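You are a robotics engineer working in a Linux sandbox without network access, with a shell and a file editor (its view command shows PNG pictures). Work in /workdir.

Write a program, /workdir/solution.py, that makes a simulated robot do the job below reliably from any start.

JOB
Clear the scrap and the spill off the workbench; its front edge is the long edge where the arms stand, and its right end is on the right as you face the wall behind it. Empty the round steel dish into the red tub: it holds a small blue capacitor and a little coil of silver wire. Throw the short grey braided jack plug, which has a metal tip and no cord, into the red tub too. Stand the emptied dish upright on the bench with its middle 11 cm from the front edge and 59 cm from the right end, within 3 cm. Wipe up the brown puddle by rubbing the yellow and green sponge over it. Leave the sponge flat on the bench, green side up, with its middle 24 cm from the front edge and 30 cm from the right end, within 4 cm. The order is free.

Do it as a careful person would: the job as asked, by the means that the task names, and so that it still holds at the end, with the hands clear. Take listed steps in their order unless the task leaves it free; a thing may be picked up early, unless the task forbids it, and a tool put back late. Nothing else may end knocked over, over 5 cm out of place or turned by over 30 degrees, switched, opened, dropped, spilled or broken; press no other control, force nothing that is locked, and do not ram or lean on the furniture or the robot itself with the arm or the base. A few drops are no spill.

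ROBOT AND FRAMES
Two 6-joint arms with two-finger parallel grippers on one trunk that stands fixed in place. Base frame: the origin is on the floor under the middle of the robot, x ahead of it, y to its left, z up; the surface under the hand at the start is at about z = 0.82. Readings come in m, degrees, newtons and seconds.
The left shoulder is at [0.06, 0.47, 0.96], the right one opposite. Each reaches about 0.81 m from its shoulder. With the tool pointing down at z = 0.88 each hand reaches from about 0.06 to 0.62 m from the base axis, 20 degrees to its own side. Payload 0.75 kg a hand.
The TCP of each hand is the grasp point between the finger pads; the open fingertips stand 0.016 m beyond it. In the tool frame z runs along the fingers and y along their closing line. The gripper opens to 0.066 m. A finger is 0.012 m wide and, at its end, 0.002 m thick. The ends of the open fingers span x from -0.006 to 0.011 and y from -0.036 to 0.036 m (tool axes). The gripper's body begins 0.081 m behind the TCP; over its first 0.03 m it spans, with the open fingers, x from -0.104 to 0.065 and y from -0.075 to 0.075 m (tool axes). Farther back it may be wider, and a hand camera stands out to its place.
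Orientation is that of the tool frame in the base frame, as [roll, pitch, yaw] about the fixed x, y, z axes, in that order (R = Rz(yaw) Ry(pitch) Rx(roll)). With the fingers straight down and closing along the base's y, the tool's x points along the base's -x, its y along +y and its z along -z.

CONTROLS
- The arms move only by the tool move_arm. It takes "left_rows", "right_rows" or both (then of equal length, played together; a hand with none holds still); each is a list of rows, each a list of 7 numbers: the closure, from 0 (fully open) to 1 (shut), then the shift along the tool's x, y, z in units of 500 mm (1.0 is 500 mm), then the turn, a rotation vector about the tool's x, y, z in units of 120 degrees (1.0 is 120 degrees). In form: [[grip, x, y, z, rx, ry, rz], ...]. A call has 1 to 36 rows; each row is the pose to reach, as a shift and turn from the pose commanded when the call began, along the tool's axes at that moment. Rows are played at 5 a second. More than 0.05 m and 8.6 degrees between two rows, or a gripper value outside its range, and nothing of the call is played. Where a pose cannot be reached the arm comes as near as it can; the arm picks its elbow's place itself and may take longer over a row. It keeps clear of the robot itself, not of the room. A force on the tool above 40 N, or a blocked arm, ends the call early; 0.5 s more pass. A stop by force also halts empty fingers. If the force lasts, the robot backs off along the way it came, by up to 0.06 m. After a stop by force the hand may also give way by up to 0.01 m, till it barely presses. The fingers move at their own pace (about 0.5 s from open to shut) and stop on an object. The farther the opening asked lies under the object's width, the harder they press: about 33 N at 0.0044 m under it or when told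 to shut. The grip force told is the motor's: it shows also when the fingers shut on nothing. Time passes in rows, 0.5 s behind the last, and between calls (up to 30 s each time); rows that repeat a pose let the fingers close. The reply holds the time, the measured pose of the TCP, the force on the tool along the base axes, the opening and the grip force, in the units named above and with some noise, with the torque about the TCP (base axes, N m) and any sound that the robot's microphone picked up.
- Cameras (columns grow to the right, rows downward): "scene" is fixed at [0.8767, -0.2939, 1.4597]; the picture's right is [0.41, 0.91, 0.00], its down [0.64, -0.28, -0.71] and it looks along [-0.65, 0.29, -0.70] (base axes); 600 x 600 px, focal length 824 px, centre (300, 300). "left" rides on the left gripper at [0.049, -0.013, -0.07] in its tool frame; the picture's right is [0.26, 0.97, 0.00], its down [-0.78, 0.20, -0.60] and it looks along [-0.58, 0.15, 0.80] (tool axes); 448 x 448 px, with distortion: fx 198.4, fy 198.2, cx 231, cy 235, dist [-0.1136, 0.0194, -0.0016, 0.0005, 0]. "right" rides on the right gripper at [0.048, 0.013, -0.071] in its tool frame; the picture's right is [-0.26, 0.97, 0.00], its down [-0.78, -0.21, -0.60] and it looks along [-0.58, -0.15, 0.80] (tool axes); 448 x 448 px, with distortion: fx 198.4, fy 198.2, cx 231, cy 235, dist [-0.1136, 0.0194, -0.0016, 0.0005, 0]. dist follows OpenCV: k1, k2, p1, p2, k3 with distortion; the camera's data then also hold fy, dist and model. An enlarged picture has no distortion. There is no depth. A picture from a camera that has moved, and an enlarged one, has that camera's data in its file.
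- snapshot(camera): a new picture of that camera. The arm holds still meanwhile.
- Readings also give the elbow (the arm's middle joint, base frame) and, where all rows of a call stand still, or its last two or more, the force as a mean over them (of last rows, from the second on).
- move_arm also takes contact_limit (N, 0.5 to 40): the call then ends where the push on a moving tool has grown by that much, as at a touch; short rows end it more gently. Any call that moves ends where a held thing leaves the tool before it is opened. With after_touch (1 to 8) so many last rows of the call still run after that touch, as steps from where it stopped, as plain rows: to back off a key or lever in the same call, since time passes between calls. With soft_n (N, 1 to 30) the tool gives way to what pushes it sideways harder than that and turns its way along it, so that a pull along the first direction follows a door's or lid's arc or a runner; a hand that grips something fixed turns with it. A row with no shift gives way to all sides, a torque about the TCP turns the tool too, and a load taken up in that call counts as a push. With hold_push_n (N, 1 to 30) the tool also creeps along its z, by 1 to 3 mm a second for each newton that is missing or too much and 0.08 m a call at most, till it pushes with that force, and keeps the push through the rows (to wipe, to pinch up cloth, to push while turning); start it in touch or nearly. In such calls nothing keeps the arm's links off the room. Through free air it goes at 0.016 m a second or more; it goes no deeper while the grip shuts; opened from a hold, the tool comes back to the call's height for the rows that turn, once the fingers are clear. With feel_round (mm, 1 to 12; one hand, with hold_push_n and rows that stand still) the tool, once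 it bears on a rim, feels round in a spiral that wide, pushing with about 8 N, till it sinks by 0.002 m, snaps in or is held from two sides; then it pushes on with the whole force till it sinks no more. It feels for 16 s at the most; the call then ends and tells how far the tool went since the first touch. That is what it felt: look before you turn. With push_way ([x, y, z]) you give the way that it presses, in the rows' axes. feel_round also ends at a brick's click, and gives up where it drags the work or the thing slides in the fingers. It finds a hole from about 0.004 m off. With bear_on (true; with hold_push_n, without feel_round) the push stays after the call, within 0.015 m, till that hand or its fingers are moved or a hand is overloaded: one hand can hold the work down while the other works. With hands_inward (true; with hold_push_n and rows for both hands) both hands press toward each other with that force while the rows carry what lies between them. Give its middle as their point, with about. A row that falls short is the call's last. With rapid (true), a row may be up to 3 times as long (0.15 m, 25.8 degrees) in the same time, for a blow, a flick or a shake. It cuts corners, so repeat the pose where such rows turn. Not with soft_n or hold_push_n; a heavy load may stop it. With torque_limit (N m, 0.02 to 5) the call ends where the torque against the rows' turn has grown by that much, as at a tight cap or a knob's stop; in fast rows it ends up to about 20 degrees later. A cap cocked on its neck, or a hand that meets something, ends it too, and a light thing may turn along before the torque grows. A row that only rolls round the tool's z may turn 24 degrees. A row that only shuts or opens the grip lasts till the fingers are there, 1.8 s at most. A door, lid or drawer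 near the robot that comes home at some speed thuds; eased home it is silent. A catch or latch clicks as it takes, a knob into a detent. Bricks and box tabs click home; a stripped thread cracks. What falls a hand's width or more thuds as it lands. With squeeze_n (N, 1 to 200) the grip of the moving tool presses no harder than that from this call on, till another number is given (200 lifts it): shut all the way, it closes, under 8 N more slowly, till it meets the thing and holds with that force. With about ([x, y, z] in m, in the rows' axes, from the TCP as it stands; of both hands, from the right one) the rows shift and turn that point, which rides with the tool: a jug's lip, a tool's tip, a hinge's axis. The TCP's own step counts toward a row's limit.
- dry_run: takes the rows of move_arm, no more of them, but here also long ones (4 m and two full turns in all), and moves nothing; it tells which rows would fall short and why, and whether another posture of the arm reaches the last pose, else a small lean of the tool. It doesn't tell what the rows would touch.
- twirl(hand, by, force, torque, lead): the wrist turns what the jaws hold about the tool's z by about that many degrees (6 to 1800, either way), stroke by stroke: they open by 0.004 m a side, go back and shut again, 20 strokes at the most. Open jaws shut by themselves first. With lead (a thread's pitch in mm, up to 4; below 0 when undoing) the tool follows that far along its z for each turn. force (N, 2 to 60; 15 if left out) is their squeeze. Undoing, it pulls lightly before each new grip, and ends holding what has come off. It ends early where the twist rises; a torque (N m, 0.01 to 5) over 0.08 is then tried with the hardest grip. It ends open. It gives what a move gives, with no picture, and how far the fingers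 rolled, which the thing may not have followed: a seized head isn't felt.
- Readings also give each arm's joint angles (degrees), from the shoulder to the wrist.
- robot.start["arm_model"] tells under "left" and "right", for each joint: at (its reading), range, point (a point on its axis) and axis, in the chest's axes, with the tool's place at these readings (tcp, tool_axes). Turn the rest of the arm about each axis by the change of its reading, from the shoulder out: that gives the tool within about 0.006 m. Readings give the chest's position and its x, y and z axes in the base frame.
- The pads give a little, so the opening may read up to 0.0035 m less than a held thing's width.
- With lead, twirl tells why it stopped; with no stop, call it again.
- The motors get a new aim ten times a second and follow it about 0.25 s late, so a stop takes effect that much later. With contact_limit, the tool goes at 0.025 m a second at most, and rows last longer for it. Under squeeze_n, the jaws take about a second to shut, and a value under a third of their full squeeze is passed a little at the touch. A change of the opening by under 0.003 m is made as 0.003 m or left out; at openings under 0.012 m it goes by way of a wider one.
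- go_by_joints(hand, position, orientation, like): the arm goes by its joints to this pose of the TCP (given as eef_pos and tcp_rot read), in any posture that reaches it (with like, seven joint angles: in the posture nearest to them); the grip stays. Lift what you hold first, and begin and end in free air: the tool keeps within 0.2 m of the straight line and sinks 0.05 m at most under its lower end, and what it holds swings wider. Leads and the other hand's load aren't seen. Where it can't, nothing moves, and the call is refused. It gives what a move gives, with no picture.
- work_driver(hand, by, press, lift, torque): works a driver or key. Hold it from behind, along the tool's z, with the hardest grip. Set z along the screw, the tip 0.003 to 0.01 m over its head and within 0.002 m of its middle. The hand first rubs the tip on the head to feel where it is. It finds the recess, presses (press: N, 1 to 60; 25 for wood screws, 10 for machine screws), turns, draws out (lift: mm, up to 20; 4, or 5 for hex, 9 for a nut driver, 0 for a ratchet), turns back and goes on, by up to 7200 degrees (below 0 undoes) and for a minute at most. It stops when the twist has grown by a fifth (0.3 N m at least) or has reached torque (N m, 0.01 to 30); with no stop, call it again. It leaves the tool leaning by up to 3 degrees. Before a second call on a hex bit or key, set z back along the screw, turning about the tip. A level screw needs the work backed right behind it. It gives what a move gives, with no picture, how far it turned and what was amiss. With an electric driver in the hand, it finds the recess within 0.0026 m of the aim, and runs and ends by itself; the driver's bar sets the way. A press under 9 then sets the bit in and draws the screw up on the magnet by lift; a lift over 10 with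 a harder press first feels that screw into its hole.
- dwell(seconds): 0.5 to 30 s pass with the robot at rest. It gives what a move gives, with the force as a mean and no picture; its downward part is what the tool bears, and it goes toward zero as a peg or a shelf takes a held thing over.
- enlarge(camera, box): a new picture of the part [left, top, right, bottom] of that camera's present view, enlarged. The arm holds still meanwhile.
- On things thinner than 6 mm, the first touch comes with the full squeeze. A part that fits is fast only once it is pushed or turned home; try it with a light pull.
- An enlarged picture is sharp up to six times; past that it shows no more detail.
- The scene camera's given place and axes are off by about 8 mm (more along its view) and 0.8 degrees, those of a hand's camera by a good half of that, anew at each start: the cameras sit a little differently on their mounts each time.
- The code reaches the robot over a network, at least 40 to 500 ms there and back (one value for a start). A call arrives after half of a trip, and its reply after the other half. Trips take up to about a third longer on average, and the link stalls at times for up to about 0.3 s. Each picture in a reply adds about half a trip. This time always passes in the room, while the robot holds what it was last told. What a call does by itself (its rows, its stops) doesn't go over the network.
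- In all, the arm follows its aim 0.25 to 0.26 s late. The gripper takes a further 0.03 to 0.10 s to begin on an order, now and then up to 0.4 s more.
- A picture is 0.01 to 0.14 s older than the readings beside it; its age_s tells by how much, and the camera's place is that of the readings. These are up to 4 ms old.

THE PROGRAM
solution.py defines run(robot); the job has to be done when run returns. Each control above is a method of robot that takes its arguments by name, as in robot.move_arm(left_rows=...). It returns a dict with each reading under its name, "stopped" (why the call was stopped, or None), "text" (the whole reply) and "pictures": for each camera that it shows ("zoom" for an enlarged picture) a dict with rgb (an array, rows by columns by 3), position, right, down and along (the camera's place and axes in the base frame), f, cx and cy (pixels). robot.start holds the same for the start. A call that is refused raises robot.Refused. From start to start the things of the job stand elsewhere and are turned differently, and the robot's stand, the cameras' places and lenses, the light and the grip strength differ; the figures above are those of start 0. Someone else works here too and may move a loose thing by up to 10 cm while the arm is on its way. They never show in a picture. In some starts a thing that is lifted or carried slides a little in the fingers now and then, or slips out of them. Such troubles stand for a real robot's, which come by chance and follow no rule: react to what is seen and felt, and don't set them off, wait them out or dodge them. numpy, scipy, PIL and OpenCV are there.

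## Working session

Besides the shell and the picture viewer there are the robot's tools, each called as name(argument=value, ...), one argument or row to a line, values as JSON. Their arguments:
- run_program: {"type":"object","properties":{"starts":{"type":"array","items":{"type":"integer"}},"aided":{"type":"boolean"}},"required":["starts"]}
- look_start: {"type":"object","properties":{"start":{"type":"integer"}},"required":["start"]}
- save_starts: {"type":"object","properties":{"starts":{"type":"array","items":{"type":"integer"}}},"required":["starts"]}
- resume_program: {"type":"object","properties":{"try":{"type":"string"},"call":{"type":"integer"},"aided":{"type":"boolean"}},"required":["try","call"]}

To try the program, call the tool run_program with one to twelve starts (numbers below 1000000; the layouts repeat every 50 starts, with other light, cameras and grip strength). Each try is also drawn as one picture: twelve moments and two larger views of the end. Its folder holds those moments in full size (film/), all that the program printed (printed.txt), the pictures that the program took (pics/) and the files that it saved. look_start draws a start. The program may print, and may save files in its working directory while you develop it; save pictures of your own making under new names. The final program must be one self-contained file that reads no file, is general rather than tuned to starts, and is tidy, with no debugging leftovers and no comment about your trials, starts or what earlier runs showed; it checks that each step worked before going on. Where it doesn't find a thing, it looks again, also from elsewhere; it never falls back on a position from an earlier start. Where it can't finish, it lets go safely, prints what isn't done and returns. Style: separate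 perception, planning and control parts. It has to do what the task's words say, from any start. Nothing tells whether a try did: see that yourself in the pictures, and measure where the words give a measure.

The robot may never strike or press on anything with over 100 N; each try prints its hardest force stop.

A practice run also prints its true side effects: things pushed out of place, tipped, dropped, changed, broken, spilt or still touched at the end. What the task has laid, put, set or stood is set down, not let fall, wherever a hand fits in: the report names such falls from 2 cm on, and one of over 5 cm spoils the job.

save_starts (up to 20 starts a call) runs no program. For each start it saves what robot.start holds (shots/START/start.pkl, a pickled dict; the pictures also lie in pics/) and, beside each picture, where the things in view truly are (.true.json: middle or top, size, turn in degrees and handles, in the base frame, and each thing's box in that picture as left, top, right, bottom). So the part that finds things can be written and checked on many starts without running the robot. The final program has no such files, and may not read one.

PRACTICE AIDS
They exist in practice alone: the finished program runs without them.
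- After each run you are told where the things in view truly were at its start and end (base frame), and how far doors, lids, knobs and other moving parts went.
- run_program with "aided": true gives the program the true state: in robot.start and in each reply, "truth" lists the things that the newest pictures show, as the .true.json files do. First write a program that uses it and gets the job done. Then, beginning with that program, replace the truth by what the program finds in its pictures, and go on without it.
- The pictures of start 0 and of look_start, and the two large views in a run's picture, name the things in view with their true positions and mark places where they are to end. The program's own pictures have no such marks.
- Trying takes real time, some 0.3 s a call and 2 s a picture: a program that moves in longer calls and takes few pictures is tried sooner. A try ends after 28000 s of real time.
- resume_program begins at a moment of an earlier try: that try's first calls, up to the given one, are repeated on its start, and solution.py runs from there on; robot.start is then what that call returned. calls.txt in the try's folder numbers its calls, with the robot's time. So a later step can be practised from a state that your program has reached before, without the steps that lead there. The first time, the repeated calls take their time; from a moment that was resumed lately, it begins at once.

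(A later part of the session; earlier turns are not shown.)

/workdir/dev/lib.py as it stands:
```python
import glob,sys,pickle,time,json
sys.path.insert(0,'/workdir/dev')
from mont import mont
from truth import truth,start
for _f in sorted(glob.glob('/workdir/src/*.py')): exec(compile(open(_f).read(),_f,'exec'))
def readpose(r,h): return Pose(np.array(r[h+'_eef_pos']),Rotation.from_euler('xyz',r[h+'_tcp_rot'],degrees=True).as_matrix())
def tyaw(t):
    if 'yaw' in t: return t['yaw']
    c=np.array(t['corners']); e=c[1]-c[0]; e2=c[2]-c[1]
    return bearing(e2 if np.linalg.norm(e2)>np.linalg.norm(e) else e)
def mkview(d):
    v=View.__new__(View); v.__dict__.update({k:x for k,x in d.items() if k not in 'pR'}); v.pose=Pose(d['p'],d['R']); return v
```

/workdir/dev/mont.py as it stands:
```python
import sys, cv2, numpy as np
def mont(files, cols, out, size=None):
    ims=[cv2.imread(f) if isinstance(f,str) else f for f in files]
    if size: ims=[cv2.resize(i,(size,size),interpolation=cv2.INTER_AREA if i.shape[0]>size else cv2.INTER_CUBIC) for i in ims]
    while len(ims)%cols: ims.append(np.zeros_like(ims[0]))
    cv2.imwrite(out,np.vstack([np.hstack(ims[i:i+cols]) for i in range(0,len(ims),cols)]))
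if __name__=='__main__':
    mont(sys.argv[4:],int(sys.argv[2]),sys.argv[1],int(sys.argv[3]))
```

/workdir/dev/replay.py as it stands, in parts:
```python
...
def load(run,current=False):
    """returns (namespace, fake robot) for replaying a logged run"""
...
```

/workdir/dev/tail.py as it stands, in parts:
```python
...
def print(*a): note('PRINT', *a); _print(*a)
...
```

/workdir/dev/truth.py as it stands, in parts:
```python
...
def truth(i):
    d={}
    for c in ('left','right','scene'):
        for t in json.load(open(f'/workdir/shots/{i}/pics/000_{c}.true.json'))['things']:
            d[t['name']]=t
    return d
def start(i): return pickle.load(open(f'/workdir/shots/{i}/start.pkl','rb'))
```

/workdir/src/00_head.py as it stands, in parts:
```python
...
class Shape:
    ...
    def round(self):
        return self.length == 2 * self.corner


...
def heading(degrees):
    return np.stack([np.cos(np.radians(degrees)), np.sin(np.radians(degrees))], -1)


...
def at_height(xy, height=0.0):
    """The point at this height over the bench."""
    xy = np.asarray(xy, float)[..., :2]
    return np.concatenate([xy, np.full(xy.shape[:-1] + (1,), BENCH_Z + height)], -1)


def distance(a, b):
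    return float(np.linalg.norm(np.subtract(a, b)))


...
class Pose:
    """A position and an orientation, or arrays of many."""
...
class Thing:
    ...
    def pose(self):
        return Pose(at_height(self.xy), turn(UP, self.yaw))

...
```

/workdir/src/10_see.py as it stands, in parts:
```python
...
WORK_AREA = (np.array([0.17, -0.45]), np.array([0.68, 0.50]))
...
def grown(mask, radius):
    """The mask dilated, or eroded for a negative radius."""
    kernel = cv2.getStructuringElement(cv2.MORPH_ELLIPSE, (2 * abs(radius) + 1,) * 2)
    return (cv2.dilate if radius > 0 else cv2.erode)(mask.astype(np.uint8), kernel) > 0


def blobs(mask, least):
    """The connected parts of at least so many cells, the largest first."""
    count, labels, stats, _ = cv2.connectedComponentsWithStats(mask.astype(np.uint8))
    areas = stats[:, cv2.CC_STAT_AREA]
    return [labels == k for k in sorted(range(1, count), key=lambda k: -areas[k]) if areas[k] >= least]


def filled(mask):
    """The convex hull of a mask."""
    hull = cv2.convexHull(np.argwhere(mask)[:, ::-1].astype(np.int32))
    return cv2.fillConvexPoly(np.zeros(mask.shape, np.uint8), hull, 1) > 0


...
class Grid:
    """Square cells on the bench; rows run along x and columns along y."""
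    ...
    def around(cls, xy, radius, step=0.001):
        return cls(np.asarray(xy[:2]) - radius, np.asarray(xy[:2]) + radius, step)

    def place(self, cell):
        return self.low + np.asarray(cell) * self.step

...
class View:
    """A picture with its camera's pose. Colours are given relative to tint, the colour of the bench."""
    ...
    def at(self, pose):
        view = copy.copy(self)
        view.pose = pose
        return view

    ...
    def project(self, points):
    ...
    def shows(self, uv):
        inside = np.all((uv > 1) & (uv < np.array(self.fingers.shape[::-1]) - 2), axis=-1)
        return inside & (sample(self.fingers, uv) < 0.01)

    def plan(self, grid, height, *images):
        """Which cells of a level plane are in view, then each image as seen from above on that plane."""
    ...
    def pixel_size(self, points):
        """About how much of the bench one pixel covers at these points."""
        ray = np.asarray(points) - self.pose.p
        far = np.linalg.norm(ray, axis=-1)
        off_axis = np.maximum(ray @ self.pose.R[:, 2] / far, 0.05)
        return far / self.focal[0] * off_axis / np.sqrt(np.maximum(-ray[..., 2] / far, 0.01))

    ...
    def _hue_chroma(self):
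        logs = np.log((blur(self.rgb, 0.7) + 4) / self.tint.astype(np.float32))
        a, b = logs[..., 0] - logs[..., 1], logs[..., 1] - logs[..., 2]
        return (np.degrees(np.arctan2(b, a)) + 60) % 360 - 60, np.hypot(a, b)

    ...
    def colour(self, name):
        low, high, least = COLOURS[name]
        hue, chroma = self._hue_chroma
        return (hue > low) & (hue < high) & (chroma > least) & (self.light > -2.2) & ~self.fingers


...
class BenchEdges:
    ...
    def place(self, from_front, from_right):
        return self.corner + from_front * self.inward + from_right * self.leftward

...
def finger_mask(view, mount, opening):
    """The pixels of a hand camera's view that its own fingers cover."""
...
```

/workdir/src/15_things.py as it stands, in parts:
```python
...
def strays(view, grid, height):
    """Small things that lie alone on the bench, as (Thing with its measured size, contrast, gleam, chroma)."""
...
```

View /workdir/dev/m1.png

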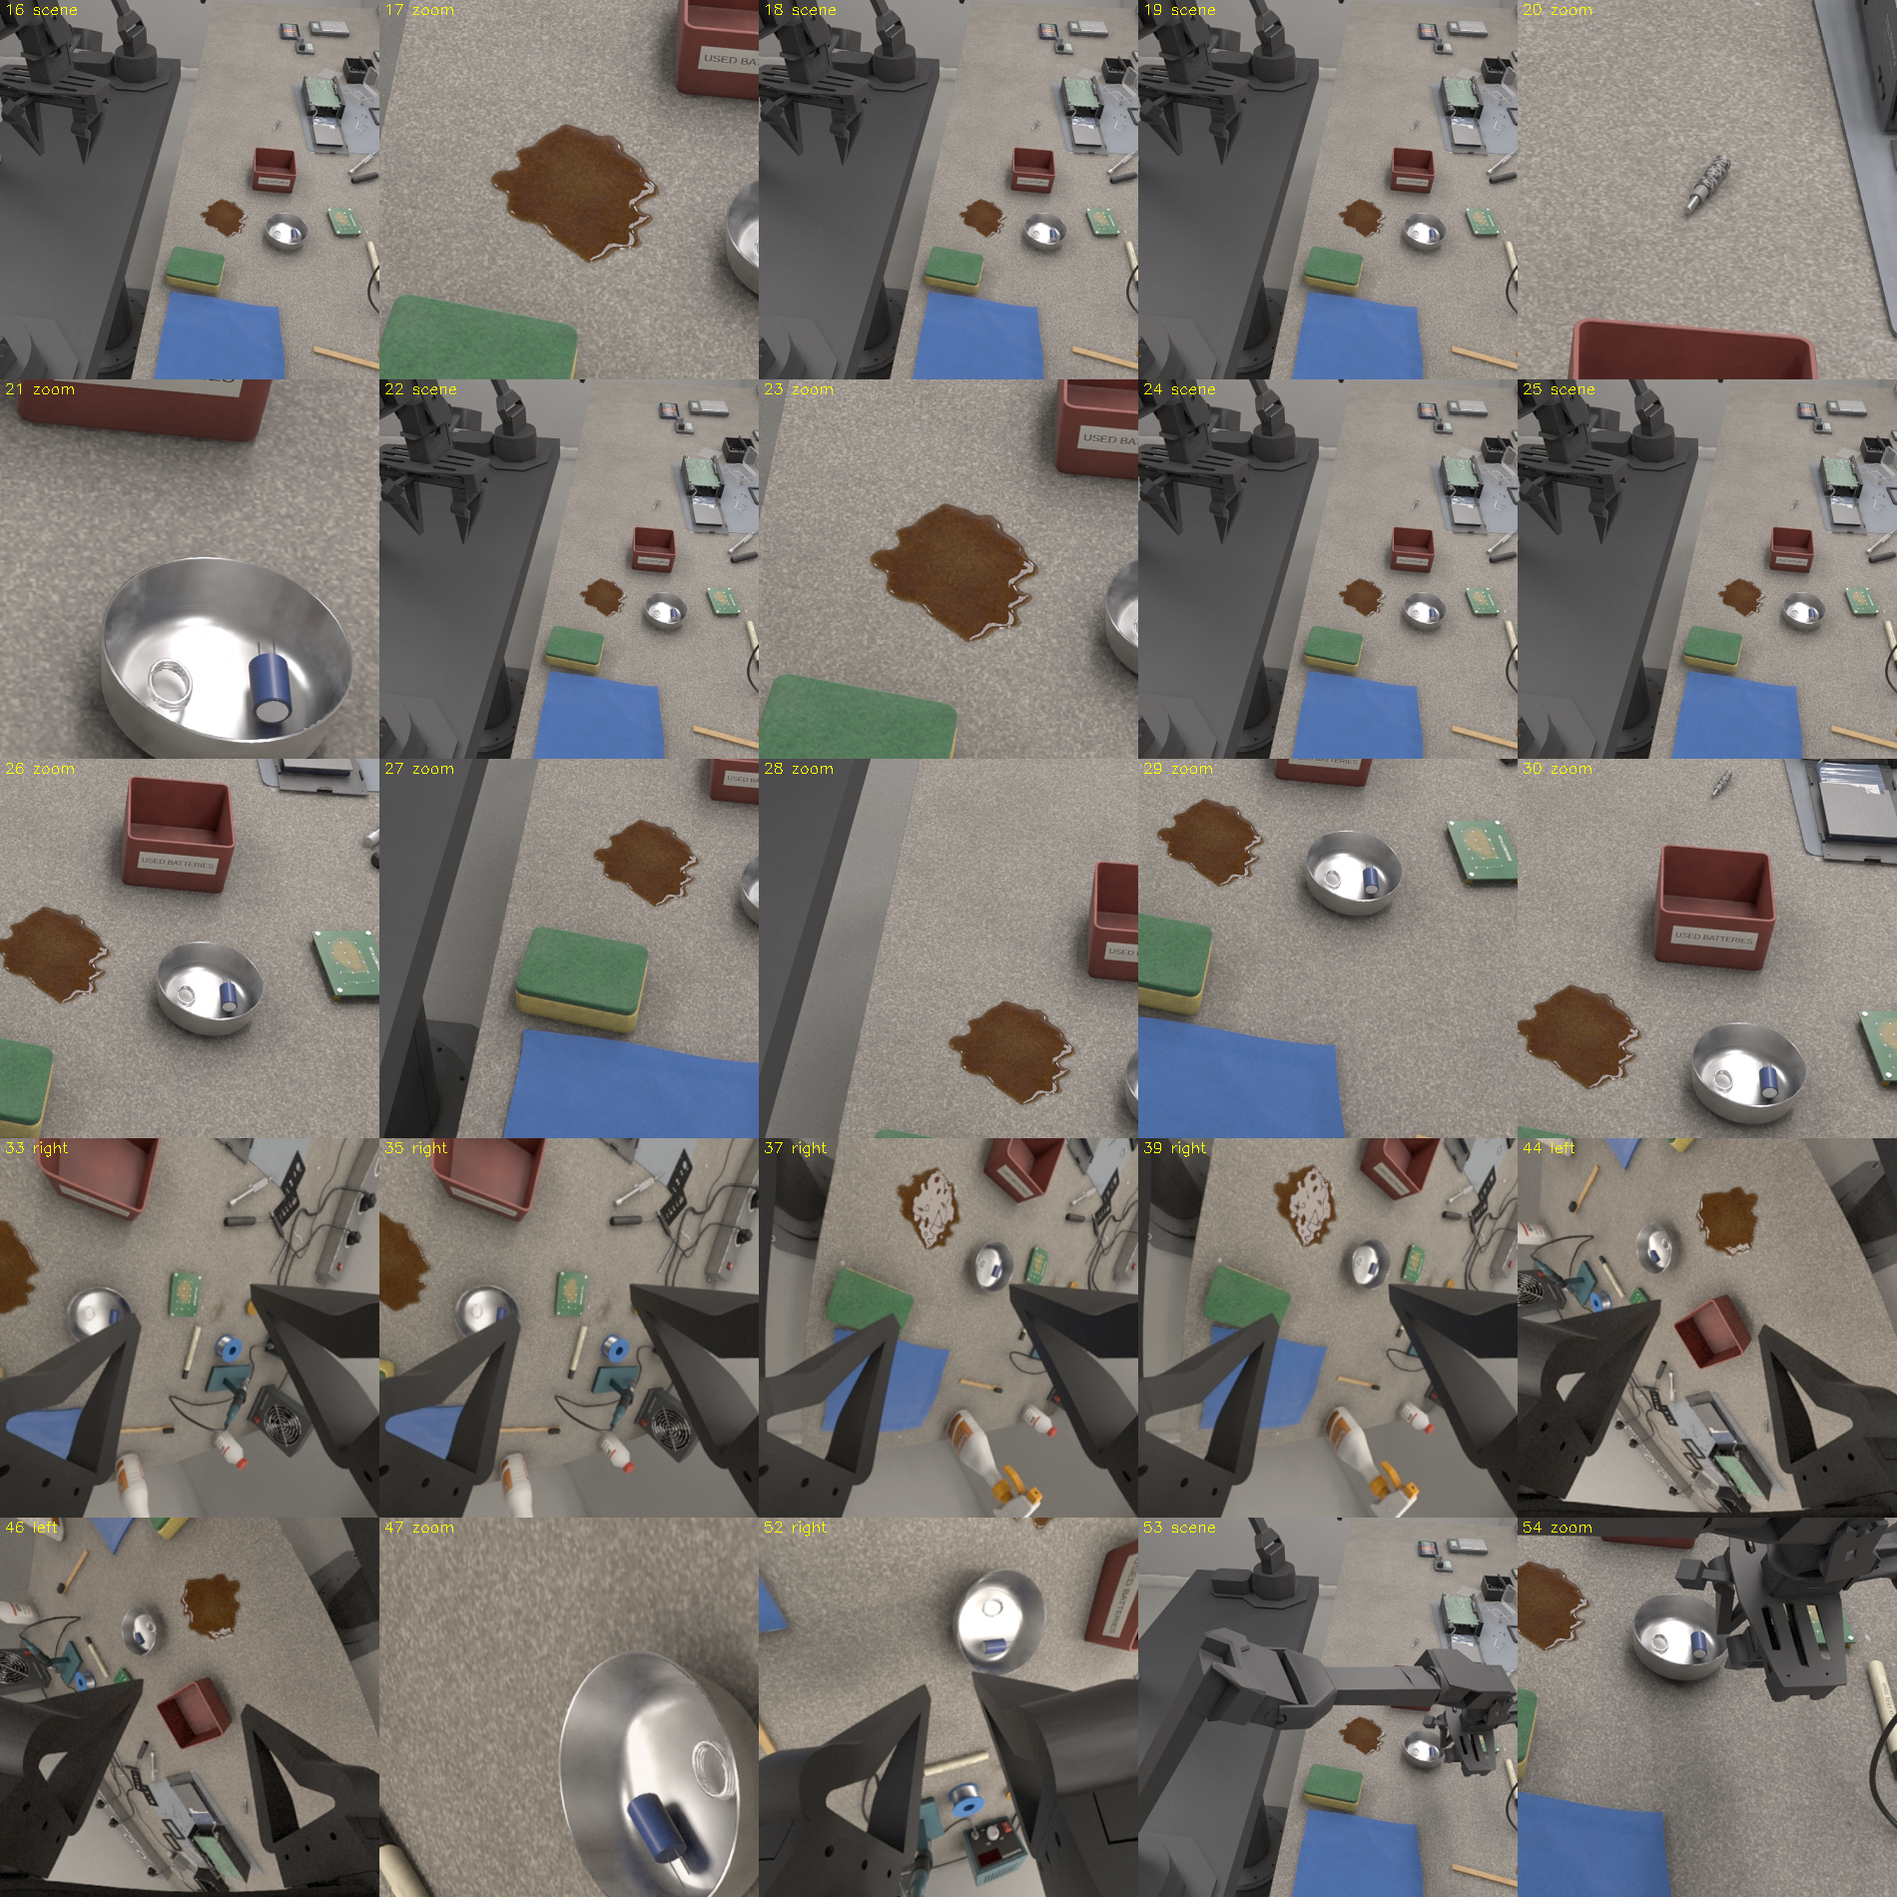

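```bash
cd /workdir/dev; cat truth.py; ls ../runs | tr '\n' ' '; cat > plugdata.py <<'E'
from lib import *
def views(d):
    """(n, kind, view, truth) for each picture of a run that has a pose"""
    L=pickle.load(open(d+'/log.pkl','rb')); tr={}; latest=None; out=[]
    posed={e[1]:e[2] for e in L if e[0]=='view'}
    for name,n,kw,r in L:
        if name=='view': continue
        for t in r.get('truth') or []: tr[t['name']]=t
        if name=='snapshot' and n in posed:
            p=posed[n]; latest=p
            v=View(r['pictures'][kw['camera']],p['tint']).at(Pose(p['p'],p['R']))
        elif name=='enlarge' and latest is not None:
            p=latest; v=View(r['pictures']['zoom'],p['tint']).at(Pose(p['p'],p['R']))
        else: continue
        if p['hand']!='scene': v.fingers=finger_mask(v,Pose(p['mp'],p['mR']),p['opening'])
        yield n,p['hand']+('Z' if name=='enlarge' else ''),v,dict(tr)
if __name__=='__main__':
    out=[]
    for d in sorted(glob.glob('/workdir/runs/01[5-9]*')+glob.glob('/workdir/runs/02*')):
        p0=None; k=0
        try:
          for n,kind,v,tr in views(d):
            t=tr.get('braided jack plug')
            if t is None or n<15: continue
            p0=p0 if p0 is not None else t['centre']
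            if distance(p0,t['centre'])>0.002 or n>60: break
            uv=v.project(np.array(t['centre']))
            if not v.shows(uv[None])[0]: continue
            k+=1
            if kind=='scene' and any(o[0]==d[14:] and o[2]=='scene' for o in out): continue
            out.append((d[14:],n,kind,v,tr))
        except Exception as e: print(d,e)
    print(len(out)); pickle.dump([(a,b,c,dict(v.__dict__,pose=None,p=v.pose.p,R=v.pose.R),t) for a,b,c,v,t in out],open('/tmp/plugviews.pkl','wb'))
E
time python plugdata.py
```

```text
import json,pickle,numpy as np
def truth(i):
    d={}
    for c in ('left','right','scene'):
        for t in json.load(open(f'/workdir/shots/{i}/pics/000_{c}.true.json'))['things']:
            d[t['name']]=t
    return d
def start(i): return pickle.load(open(f'/workdir/shots/{i}/start.pkl','rb'))
003_start4 004_start0 005_start1 005_start3 005_start4 006_start0 006_start1 007_start1 007_start4 008_start1 008_start4 009_start4 010_start1 010_start4 011_start0 011_start1 012_start2 012_start3 012_start4 012_start5 012_start6 012_start7 012_start8 012_start9 013_start14 013_start2 013_start5 013_start6 013_start8 013_start9 014_start1 014_start13 014_start22 014_start7 015_start0 015_start10 015_start11 015_start12 015_start15 015_start16 015_start17 015_start18 015_start19 015_start20 015_start3 015_start4 016_start1 016_start13 016_start21 016_start22 016_start23 016_start24 016_start25 016_start26 016_start27 016_start28 016_start29 016_start7 017_start52 017_start55 017_start56 017_start58 017_start59 017_start61 017_start62 017_start64 017_start65 017_start66 017_start74 017_start75 018_start55 018_start64 018_start70 019_start51 019_start57 019_start63 019_start72 023_start103 023_start105 023_start107 023_start110 023_start118 023_start152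 023_start155 023_start166 023_start170 023_start173 023_start175 023_start70 242
real	0m41.339s
user	0m16.637s
sys	0m24.470s
```

```bash
cd /workdir/dev; cat > t_plug.py <<'E'
from lib import *
D=pickle.load(open('/tmp/plugviews.pkl','rb'))
rows=[]
for run,n,kind,d,tr in D:
    v=mkview(d); t=tr['braided jack plug']; c=np.array(t['centre'])
    fine=v.pixel_size(at_height(c))<0.0008
    grid=Grid.around(c[:2],0.06,0.0005 if fine else 0.001)
    S=[s for s in strays(v,grid,0.0035) if distance(s[0].xy,c[:2])<0.012]
    ray=c-v.pose.p; cot=ray[:2]/-ray[2]; u=heading(t['yaw']); w=heading(t['yaw']+90)
    if not S: print(run,n,kind,'none',np.round(v.project(c)),round(v.pixel_size(c)*1000,2)); continue
    s=S[0]; rows.append((kind,s[0].shape.length*1000,s[0].shape.width*1000,abs(cot@u),abs(cot@w),v.pixel_size(c)*1000,s[1],s[2],s[3],run,n))
for kind in ('scene','sceneZ','left','right'):
    R=[r for r in rows if r[0]==kind]; A=np.array([r[1:9] for r in R])
    print(kind,len(R)); print(' pct',*(np.round(np.percentile(A[:,k],[0,5,50,95,100]),2) for k in range(8)),sep='\n   ')
    for k,j in ((0,2),(1,3)):
        co=np.linalg.lstsq(np.c_[np.ones(len(A)),A[:,j]],A[:,k],rcond=None)[0]; print('  fit',co.round(1),np.round(np.percentile(A[:,k]-co[0]-co[1]*A[:,j],[0,5,95,100]),1))
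for r in rows:
    if r[0]=='sceneZ' and (r[1]>50 or r[1]<38): print(r[9],r[10],np.round(r[1:9],2))
E
time python t_plug.py
```

```text
015_start11 29 left none [240. 225.] 0.55
015_start12 28 left none [224. 219.] 0.58
016_start24 28 left none [237. 190.] 0.51
016_start26 29 left none [229. 207.] 0.49
016_start28 28 left none [216. 229.] 0.57
016_start29 27 left none [221. 217.] 0.5
016_start7 28 left none [235. 211.] 0.52
017_start55 27 left none [243. 211.] 0.51
017_start56 41 left none [223. 210.] 0.51
017_start58 28 left none [228. 198.] 0.52
017_start61 31 left none [229. 212.] 0.56
017_start64 27 left none [210. 218.] 0.53
017_start74 27 left none [237. 220.] 0.53
017_start75 27 left none [243. 204.] 0.52
018_start70 15 scene none [399. 225.] 2.48
019_start57 30 left none [241. 205.] 0.47
023_start107 30 left none [228. 204.] 0.51
023_start110 30 left none [237. 224.] 0.57
023_start166 15 scene none [503. 290.] 1.98
023_start166 31 left none [239. 195.] 0.5
023_start170 44 left none [293. 338.] 2.07
023_start173 28 left none [248. 211.] 0.56
scene 53
 pct
   [33.07 43.84 46.21 50.37 57.37]
   [11.45 11.97 14.18 17.98 21.87]
   [0.04 0.06 0.4  1.26 1.78]
   [0.01 0.06 0.45 1.13 1.49]
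   [0.99 1.03 1.23 2.14 2.48]
   [0.18 0.23 0.32 0.47 0.54]
   [-0.03 -0.02  0.08  0.18  0.23]
   [0.02 0.02 0.04 0.05 0.05]
  fit [44.3  3.9] [-14.4  -2.    1.9   6.2]
  fit [11.6  5.3] [-2.  -1.3  1.7  2.4]
sceneZ 57
 pct
   [45.82 46.26 47.76 56.01 56.98]
   [13.74 14.3  15.26 19.54 21.9 ]
   [0.04 0.06 0.41 1.78 1.78]
   [0.01 0.07 0.44 1.21 1.49]
   [0.19 0.19 0.22 0.78 0.94]
   [0.26 0.29 0.35 0.56 0.59]
   [-0.03 -0.02  0.04  0.11  0.12]
   [0.02 0.02 0.02 0.03 0.04]
  fit [45.8  5.2] [-2.3 -1.7  1.5  1.8]
  fit [13.4  4.8] [-1.3 -0.9  0.9  1.4]
left 109
 pct
   [43.06 44.53 46.95 49.46 51.03]
   [12.25 13.62 14.85 16.09 17.29]
   [0.2  0.25 0.35 0.51 1.16]
   [0.01 0.03 0.11 0.19 0.27]
   [0.5  0.58 0.7  0.83 2.11]
   [0.19 0.2  0.25 0.28 0.36]
   [-0.09 -0.01  0.09  0.2   0.22]
   [0.01 0.02 0.03 0.04 0.04]
  fit [45.8  3.1] [-4.6 -2.3  2.5  3.3]
  fit [15.5 -5.5] [-1.9 -1.4  1.1  2.3]
right 0Traceback (most recent call last):
  File "/workdir/dev/t_plug.py", line 14, in <module>
    print(kind,len(R)); print(' pct',*(np.round(np.percentile(A[:,k],[0,5,50,95,100]),2) for k in range(8)),sep='\n   ')
                        ~~~~~^^^^^^^^^^^^^^^^^^^^^^^^^^^^^^^^^^^^^^^^^^^^^^^^^^^^^^^^^^^^^^^^^^^^^^^^^^^^^^^^^^^^^^^^^^^
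  File "/workdir/dev/t_plug.py", line 14, in <genexpr>
    print(kind,len(R)); print(' pct',*(np.round(np.percentile(A[:,k],[0,5,50,95,100]),2) for k in range(8)),sep='\n   ')
                                                              ~^^^^^
IndexError: too many indices for array: array is 1-dimensional, but 2 were indexed

real	0m12.492s
user	0m11.431s
sys	0m1.427s
```

```bash
cd /workdir/dev; cat > t_pud.py <<'E'
from lib import *
for i in [*range(30),*range(100,130),*range(150,180)]:
    s=start(i); T=truth(i); view=View(s['pictures']['scene']); d=np.array(T['steel dish']['centre'][:2]); org=d-(0.24,0.41)
    grid = Grid(*WORK_AREA)
    seen, brown, light, chroma, hue = view.plan(grid, 0.0, view.colour("brown") & (view.light < -0.15), view.light, view.chroma, view._hue_chroma[0])
    out=[]
    for blob in blobs(grown(grown(grown(seen & (brown > 0.5), -1), 6), -5), 700):
        if grown(filled(blob), -14).any():
            b=blob&(brown>0.5); P=grid.place(np.argwhere(filled(blob)))
            out.append('%s A%d/%d L%.2f C%.2f H%.0f'%(np.round(P.mean(0)-org,2),blob.sum(),len(P),np.median(light[b]),np.median(chroma[b]),np.median(hue[b])))
    p=np.array(T['braided jack plug']['centre'][:2])-org if 'braided jack plug' in T else None
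    print(i,np.round(p,2) if i<30 else '',' | '.join(out))
E
python t_pud.py
```

```text
0 [0.16 0.68] [0.12 0.45] A3107/7107 L-0.78 C0.49 H59
1 [0.18 0.71] [0.11 0.44] A6854/7234 L-0.90 C0.64 H54
2 [0.09 0.72] [0.09 0.46] A6342/7071 L-1.17 C0.91 H53
3 [0.23 0.69] [0.11 0.45] A6481/6890 L-0.92 C0.70 H59
4 [0.11 0.69] [0.11 0.46] A6066/6756 L-1.09 C0.84 H55
5 [0.12 0.57] [0.12 0.46] A6603/6938 L-0.96 C0.79 H59
6 [0.15 0.55] [0.12 0.45] A6657/7000 L-0.89 C0.76 H59
7 [0.13 0.66] [0.12 0.45] A6550/6898 L-0.92 C0.72 H59
8 [0.1  0.64] [0.11 0.43] A6998/7370 L-0.91 C0.77 H60
9 [0.21 0.71] [0.11 0.44] A6707/7119 L-1.01 C0.82 H60
10 [0.16 0.75] [0.13 0.45] A4186/6842 L-0.92 C0.71 H59
11 [0.06 0.63] [0.13 0.46] A6521/6934 L-0.97 C0.85 H61
12 [0.14 0.59] [0.13 0.45] A6221/6778 L-1.17 C0.99 H56
13 [0.1  0.73] [0.11 0.45] A6475/6839 L-0.91 C0.64 H56
14 [0.06 0.7 ] [0.13 0.44] A6440/7030 L-1.11 C0.92 H57
15 [0.16 0.76] [0.12 0.46] A5424/6872 L-0.95 C0.74 H58
16 [0.21 0.8 ] [0.13 0.44] A6241/6786 L-1.11 C0.90 H55
17 [0.14 0.57] [0.12 0.45] A6624/6944 L-0.90 C0.75 H61
18 [0.22 0.73] [0.11 0.45] A3471/7379 L-0.78 C0.59 H59
19 [0.14 0.77] [0.12 0.45] A6480/7138 L-1.17 C0.82 H52
20 [0.24 0.8 ] [0.11 0.46] A6140/6676 L-1.19 C0.96 H56
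21 [0.11 0.72] [0.11 0.46] A6569/6933 L-0.94 C0.73 H59
22 [0.22 0.72] [0.12 0.45] A6131/6738 L-1.15 C0.90 H56
23 [0.17 0.76] [0.13 0.46] A6667/7021 L-0.97 C0.79 H59
24 [0.08 0.64] [0.12 0.45] A6316/6987 L-1.20 C0.87 H51
25 [0.16 0.76] [0.12 0.46] A4624/5412 L-1.09 C0.85 H53
26 [0.16 0.79] [0.1  0.45] A7048/7452 L-0.98 C0.73 H57
27 [0.17 0.77] [0.12 0.47] A6881/7273 L-0.89 C0.70 H57
28 [0.13 0.76] [0.13 0.46] A6115/6744 L-1.11 C0.88 H55
29 [0.11 0.77] [0.12 0.44] A6462/6997 L-0.98 C0.79 H59
100  [0.12 0.45] A3110/7032 L-0.76 C0.53 H60
101  [0.1  0.45] A6755/7125 L-0.94 C0.75 H60
102  [0.11 0.44] A6753/7376 L-1.17 C0.97 H56
103  [0.12 0.46] A6629/6993 L-0.97 C0.83 H62
104  [0.12 0.45] A5988/6457 L-1.21 C0.98 H55
105  [0.12 0.45] A6547/6905 L-0.92 C0.65 H55
106  [0.12 0.46] A3140/7125 L-0.79 C0.53 H59
107  [0.11 0.46] A6924/7348 L-0.92 C0.65 H55
108  [0.13 0.47] A6318/6684 L-0.94 C0.71 H56
109  [0.13 0.46] A6510/7091 L-1.00 C0.79 H60
110  [0.12 0.45] A6584/6936 L-0.93 C0.66 H57
111  [0.12 0.45] A6666/7037 L-0.89 C0.73 H59
112  [0.12 0.45] A2459/6830 L-1.09 C0.82 H54
113  [0.14 0.45] A6523/6882 L-0.94 C0.78 H60
114  [0.13 0.45] A6036/6555 L-1.19 C0.98 H56
115  [0.14 0.45] A6452/6841 L-1.01 C0.74 H57 | [0.22 0.14] A785/1103 L-0.35 C1.37 H71
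116  [0.12 0.45] A6114/6654 L-1.24 C0.92 H53
117  [0.12 0.45] A4942/7210 L-0.91 C0.76 H61
118  [0.12 0.44] A6318/6694 L-0.89 C0.59 H52
119  [0.11 0.46] A5875/6670 L-1.13 C0.83 H52
120  [0.12 0.45] A6471/7168 L-1.07 C0.92 H57
121  [0.12 0.46] A6615/7029 L-0.97 C0.82 H60
122  [0.12 0.45] A6407/6922 L-1.13 C0.91 H56
123  [0.13 0.46] A6738/7062 L-0.94 C0.76 H61
124  [0.12 0.45] A6359/6914 L-1.09 C0.90 H55
125  [0.12 0.44] A6443/6993 L-1.12 C0.96 H58
126  [0.09 0.46] A6896/7275 L-0.93 C0.77 H60
127  [0.12 0.45] A6791/7151 L-0.99 C0.83 H59
128  [0.1  0.46] A4277/7072 L-1.09 C0.82 H53
129  [0.11 0.46] A6487/6865 L-0.93 C0.76 H60
150  [0.11 0.47] A6970/7336 L-0.93 C0.77 H60
151  [0.11 0.45] A6864/7272 L-0.98 C0.74 H58
152  [0.34 0.02] A1667/2202 L-0.41 C0.81 H52 | [0.11 0.46] A1147/1295 L-0.92 C0.54 H45
153  [0.12 0.45] A6536/6923 L-0.90 C0.79 H61
154  [0.11 0.46] A6318/6975 L-1.08 C0.86 H54
155  [0.13 0.46] A3355/6880 L-0.83 C0.59 H61
156  [0.11 0.48] A6971/7357 L-0.89 C0.68 H57
157  [0.12 0.45] A6535/6888 L-0.88 C0.72 H60
158  [0.12 0.44] A6013/6989 L-0.91 C0.72 H58
159  [0.12 0.45] A6400/6798 L-0.99 C0.76 H58
160  [0.14 0.45] A6157/6468 L-0.95 C0.81 H58
161  [0.1  0.44] A6822/7197 L-0.93 C0.75 H60
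162  [0.12 0.45] A6244/6809 L-1.08 C0.89 H56
163  [0.11 0.45] A5876/6798 L-0.99 C0.75 H58
164  [0.14 0.43] A5107/6461 L-1.08 C0.78 H52
165  [0.13 0.45] A6275/6755 L-0.97 C0.72 H56
166  [0.12 0.47] A6070/6798 L-1.18 C0.92 H53 | [0.19 0.11] A714/1026 L-0.30 C1.27 H69
167  [0.11 0.44] A7079/7452 L-0.91 C0.76 H60
168  [0.13 0.45] A6545/6891 L-0.99 C0.72 H57
169  [0.14 0.44] A2227/5885 L-1.08 C0.74 H51
170  [0.1  0.46] A5223/5880 L-1.07 C0.69 H48
171  [0.12 0.46] A6345/6691 L-0.92 C0.75 H59
172  [0.13 0.47] A6294/7161 L-1.11 C0.79 H50
173  [0.12 0.45] A6800/7201 L-1.02 C0.80 H60
174  [0.12 0.45] A6597/7148 L-1.14 C0.94 H56
175  [0.12 0.44] A4721/6368 L-1.17 C0.85 H53
176  [0.1  0.44] A7149/7540 L-1.03 C0.80 H59
177  [0.1  0.44] A6669/7041 L-0.93 C0.70 H59
178  [0.13 0.44] A5252/6507 L-1.07 C0.80 H54
179  [0.14 0.46] A6289/6618 L-0.99 C0.80 H59
```

```bash
cd /workdir/dev; cat > t_hue.py <<'E'
from lib import *
R=[]
for i in [*range(30),*range(100,130),*range(150,180)]:
    s=start(i); T=truth(i); view=View(s['pictures']['scene']); d=np.array(T['steel dish']['centre'][:2]); org=d-(0.24,0.41)
    g=Grid.around(org+(0.118,0.453),0.022)
    seen,hue,ch,li=view.plan(g,0.0,view._hue_chroma[0],view.chroma,view.light)
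    m=ch>0.25
    t=np.array(T['red battery recycling tub']['centre']); g2=Grid.around(t,0.035)
    s2,h2,c2=view.plan(g2,0.04,view._hue_chroma[0],view.chroma); m2=(c2>0.22)
    g3=Grid.around(T['sponge']['centre'],0.07); s3,h3,c3,l3=view.plan(g3,0.015,view._hue_chroma[0],view.chroma,view.light); m3=(c3>0.3)&(h3>40)&(h3<110)
    R.append((i,*(np.percentile(hue[m],[2,50,98]) if m.sum()>20 else [np.nan]*3),*np.percentile(h2[m2],[2,50,98]),*(np.percentile(h3[m3],[10,50]) if m3.sum()>20 else [np.nan]*2)))
R=np.array(R)
np.set_printoptions(suppress=True,linewidth=150)
print(np.round(R[np.argsort(R[:,2])][:12]))
print(np.round(np.nanpercentile(R[:,1:],[0,5,50,95,100],axis=0)))
E
python t_hue.py
```

```text
[[152.  32.  42.  49.  -2.   2.   5.  80.  82.]
 [112.  21.  46.  58.  -6.  -0.   7.  80.  82.]
 [169.  26.  47.  56.  -3.   2.   6.  81.  83.]
 [100.  34.  47.  60.  -4.  -1.   6.  81.  82.]
 [170.  34.  48.  55.  -3.   3.   9.  82.  83.]
 [118.  42.  49.  55.  -5.   3.   8.  58.  83.]
 [172.  43.  51.  57.  -4.   1.   6.  80.  81.]
 [  1.  46.  52.  59.  -3.   1.   8.  80.  82.]
 [128.  20.  52.  58.  -5.  -1.   5.  80.  81.]
 [106.  30.  52.  60.  -5.  -0.   7.  62.  81.]
 [164.  28.  53.  58.  -3.   2.   5.  51.  81.]
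 [107.  48.  53.  61.  -4.   2.  10.  81.  82.]]
[[20. 42. 49. -9. -4. -1. 51. 81.]
 [28. 48. 57. -7. -3.  3. 72. 81.]
 [52. 57. 61. -4.  0.  6. 81. 82.]
 [57. 60. 64. -2.  3. 10. 82. 83.]
 [59. 62. 67. -1.  4. 14. 82. 83.]]
```

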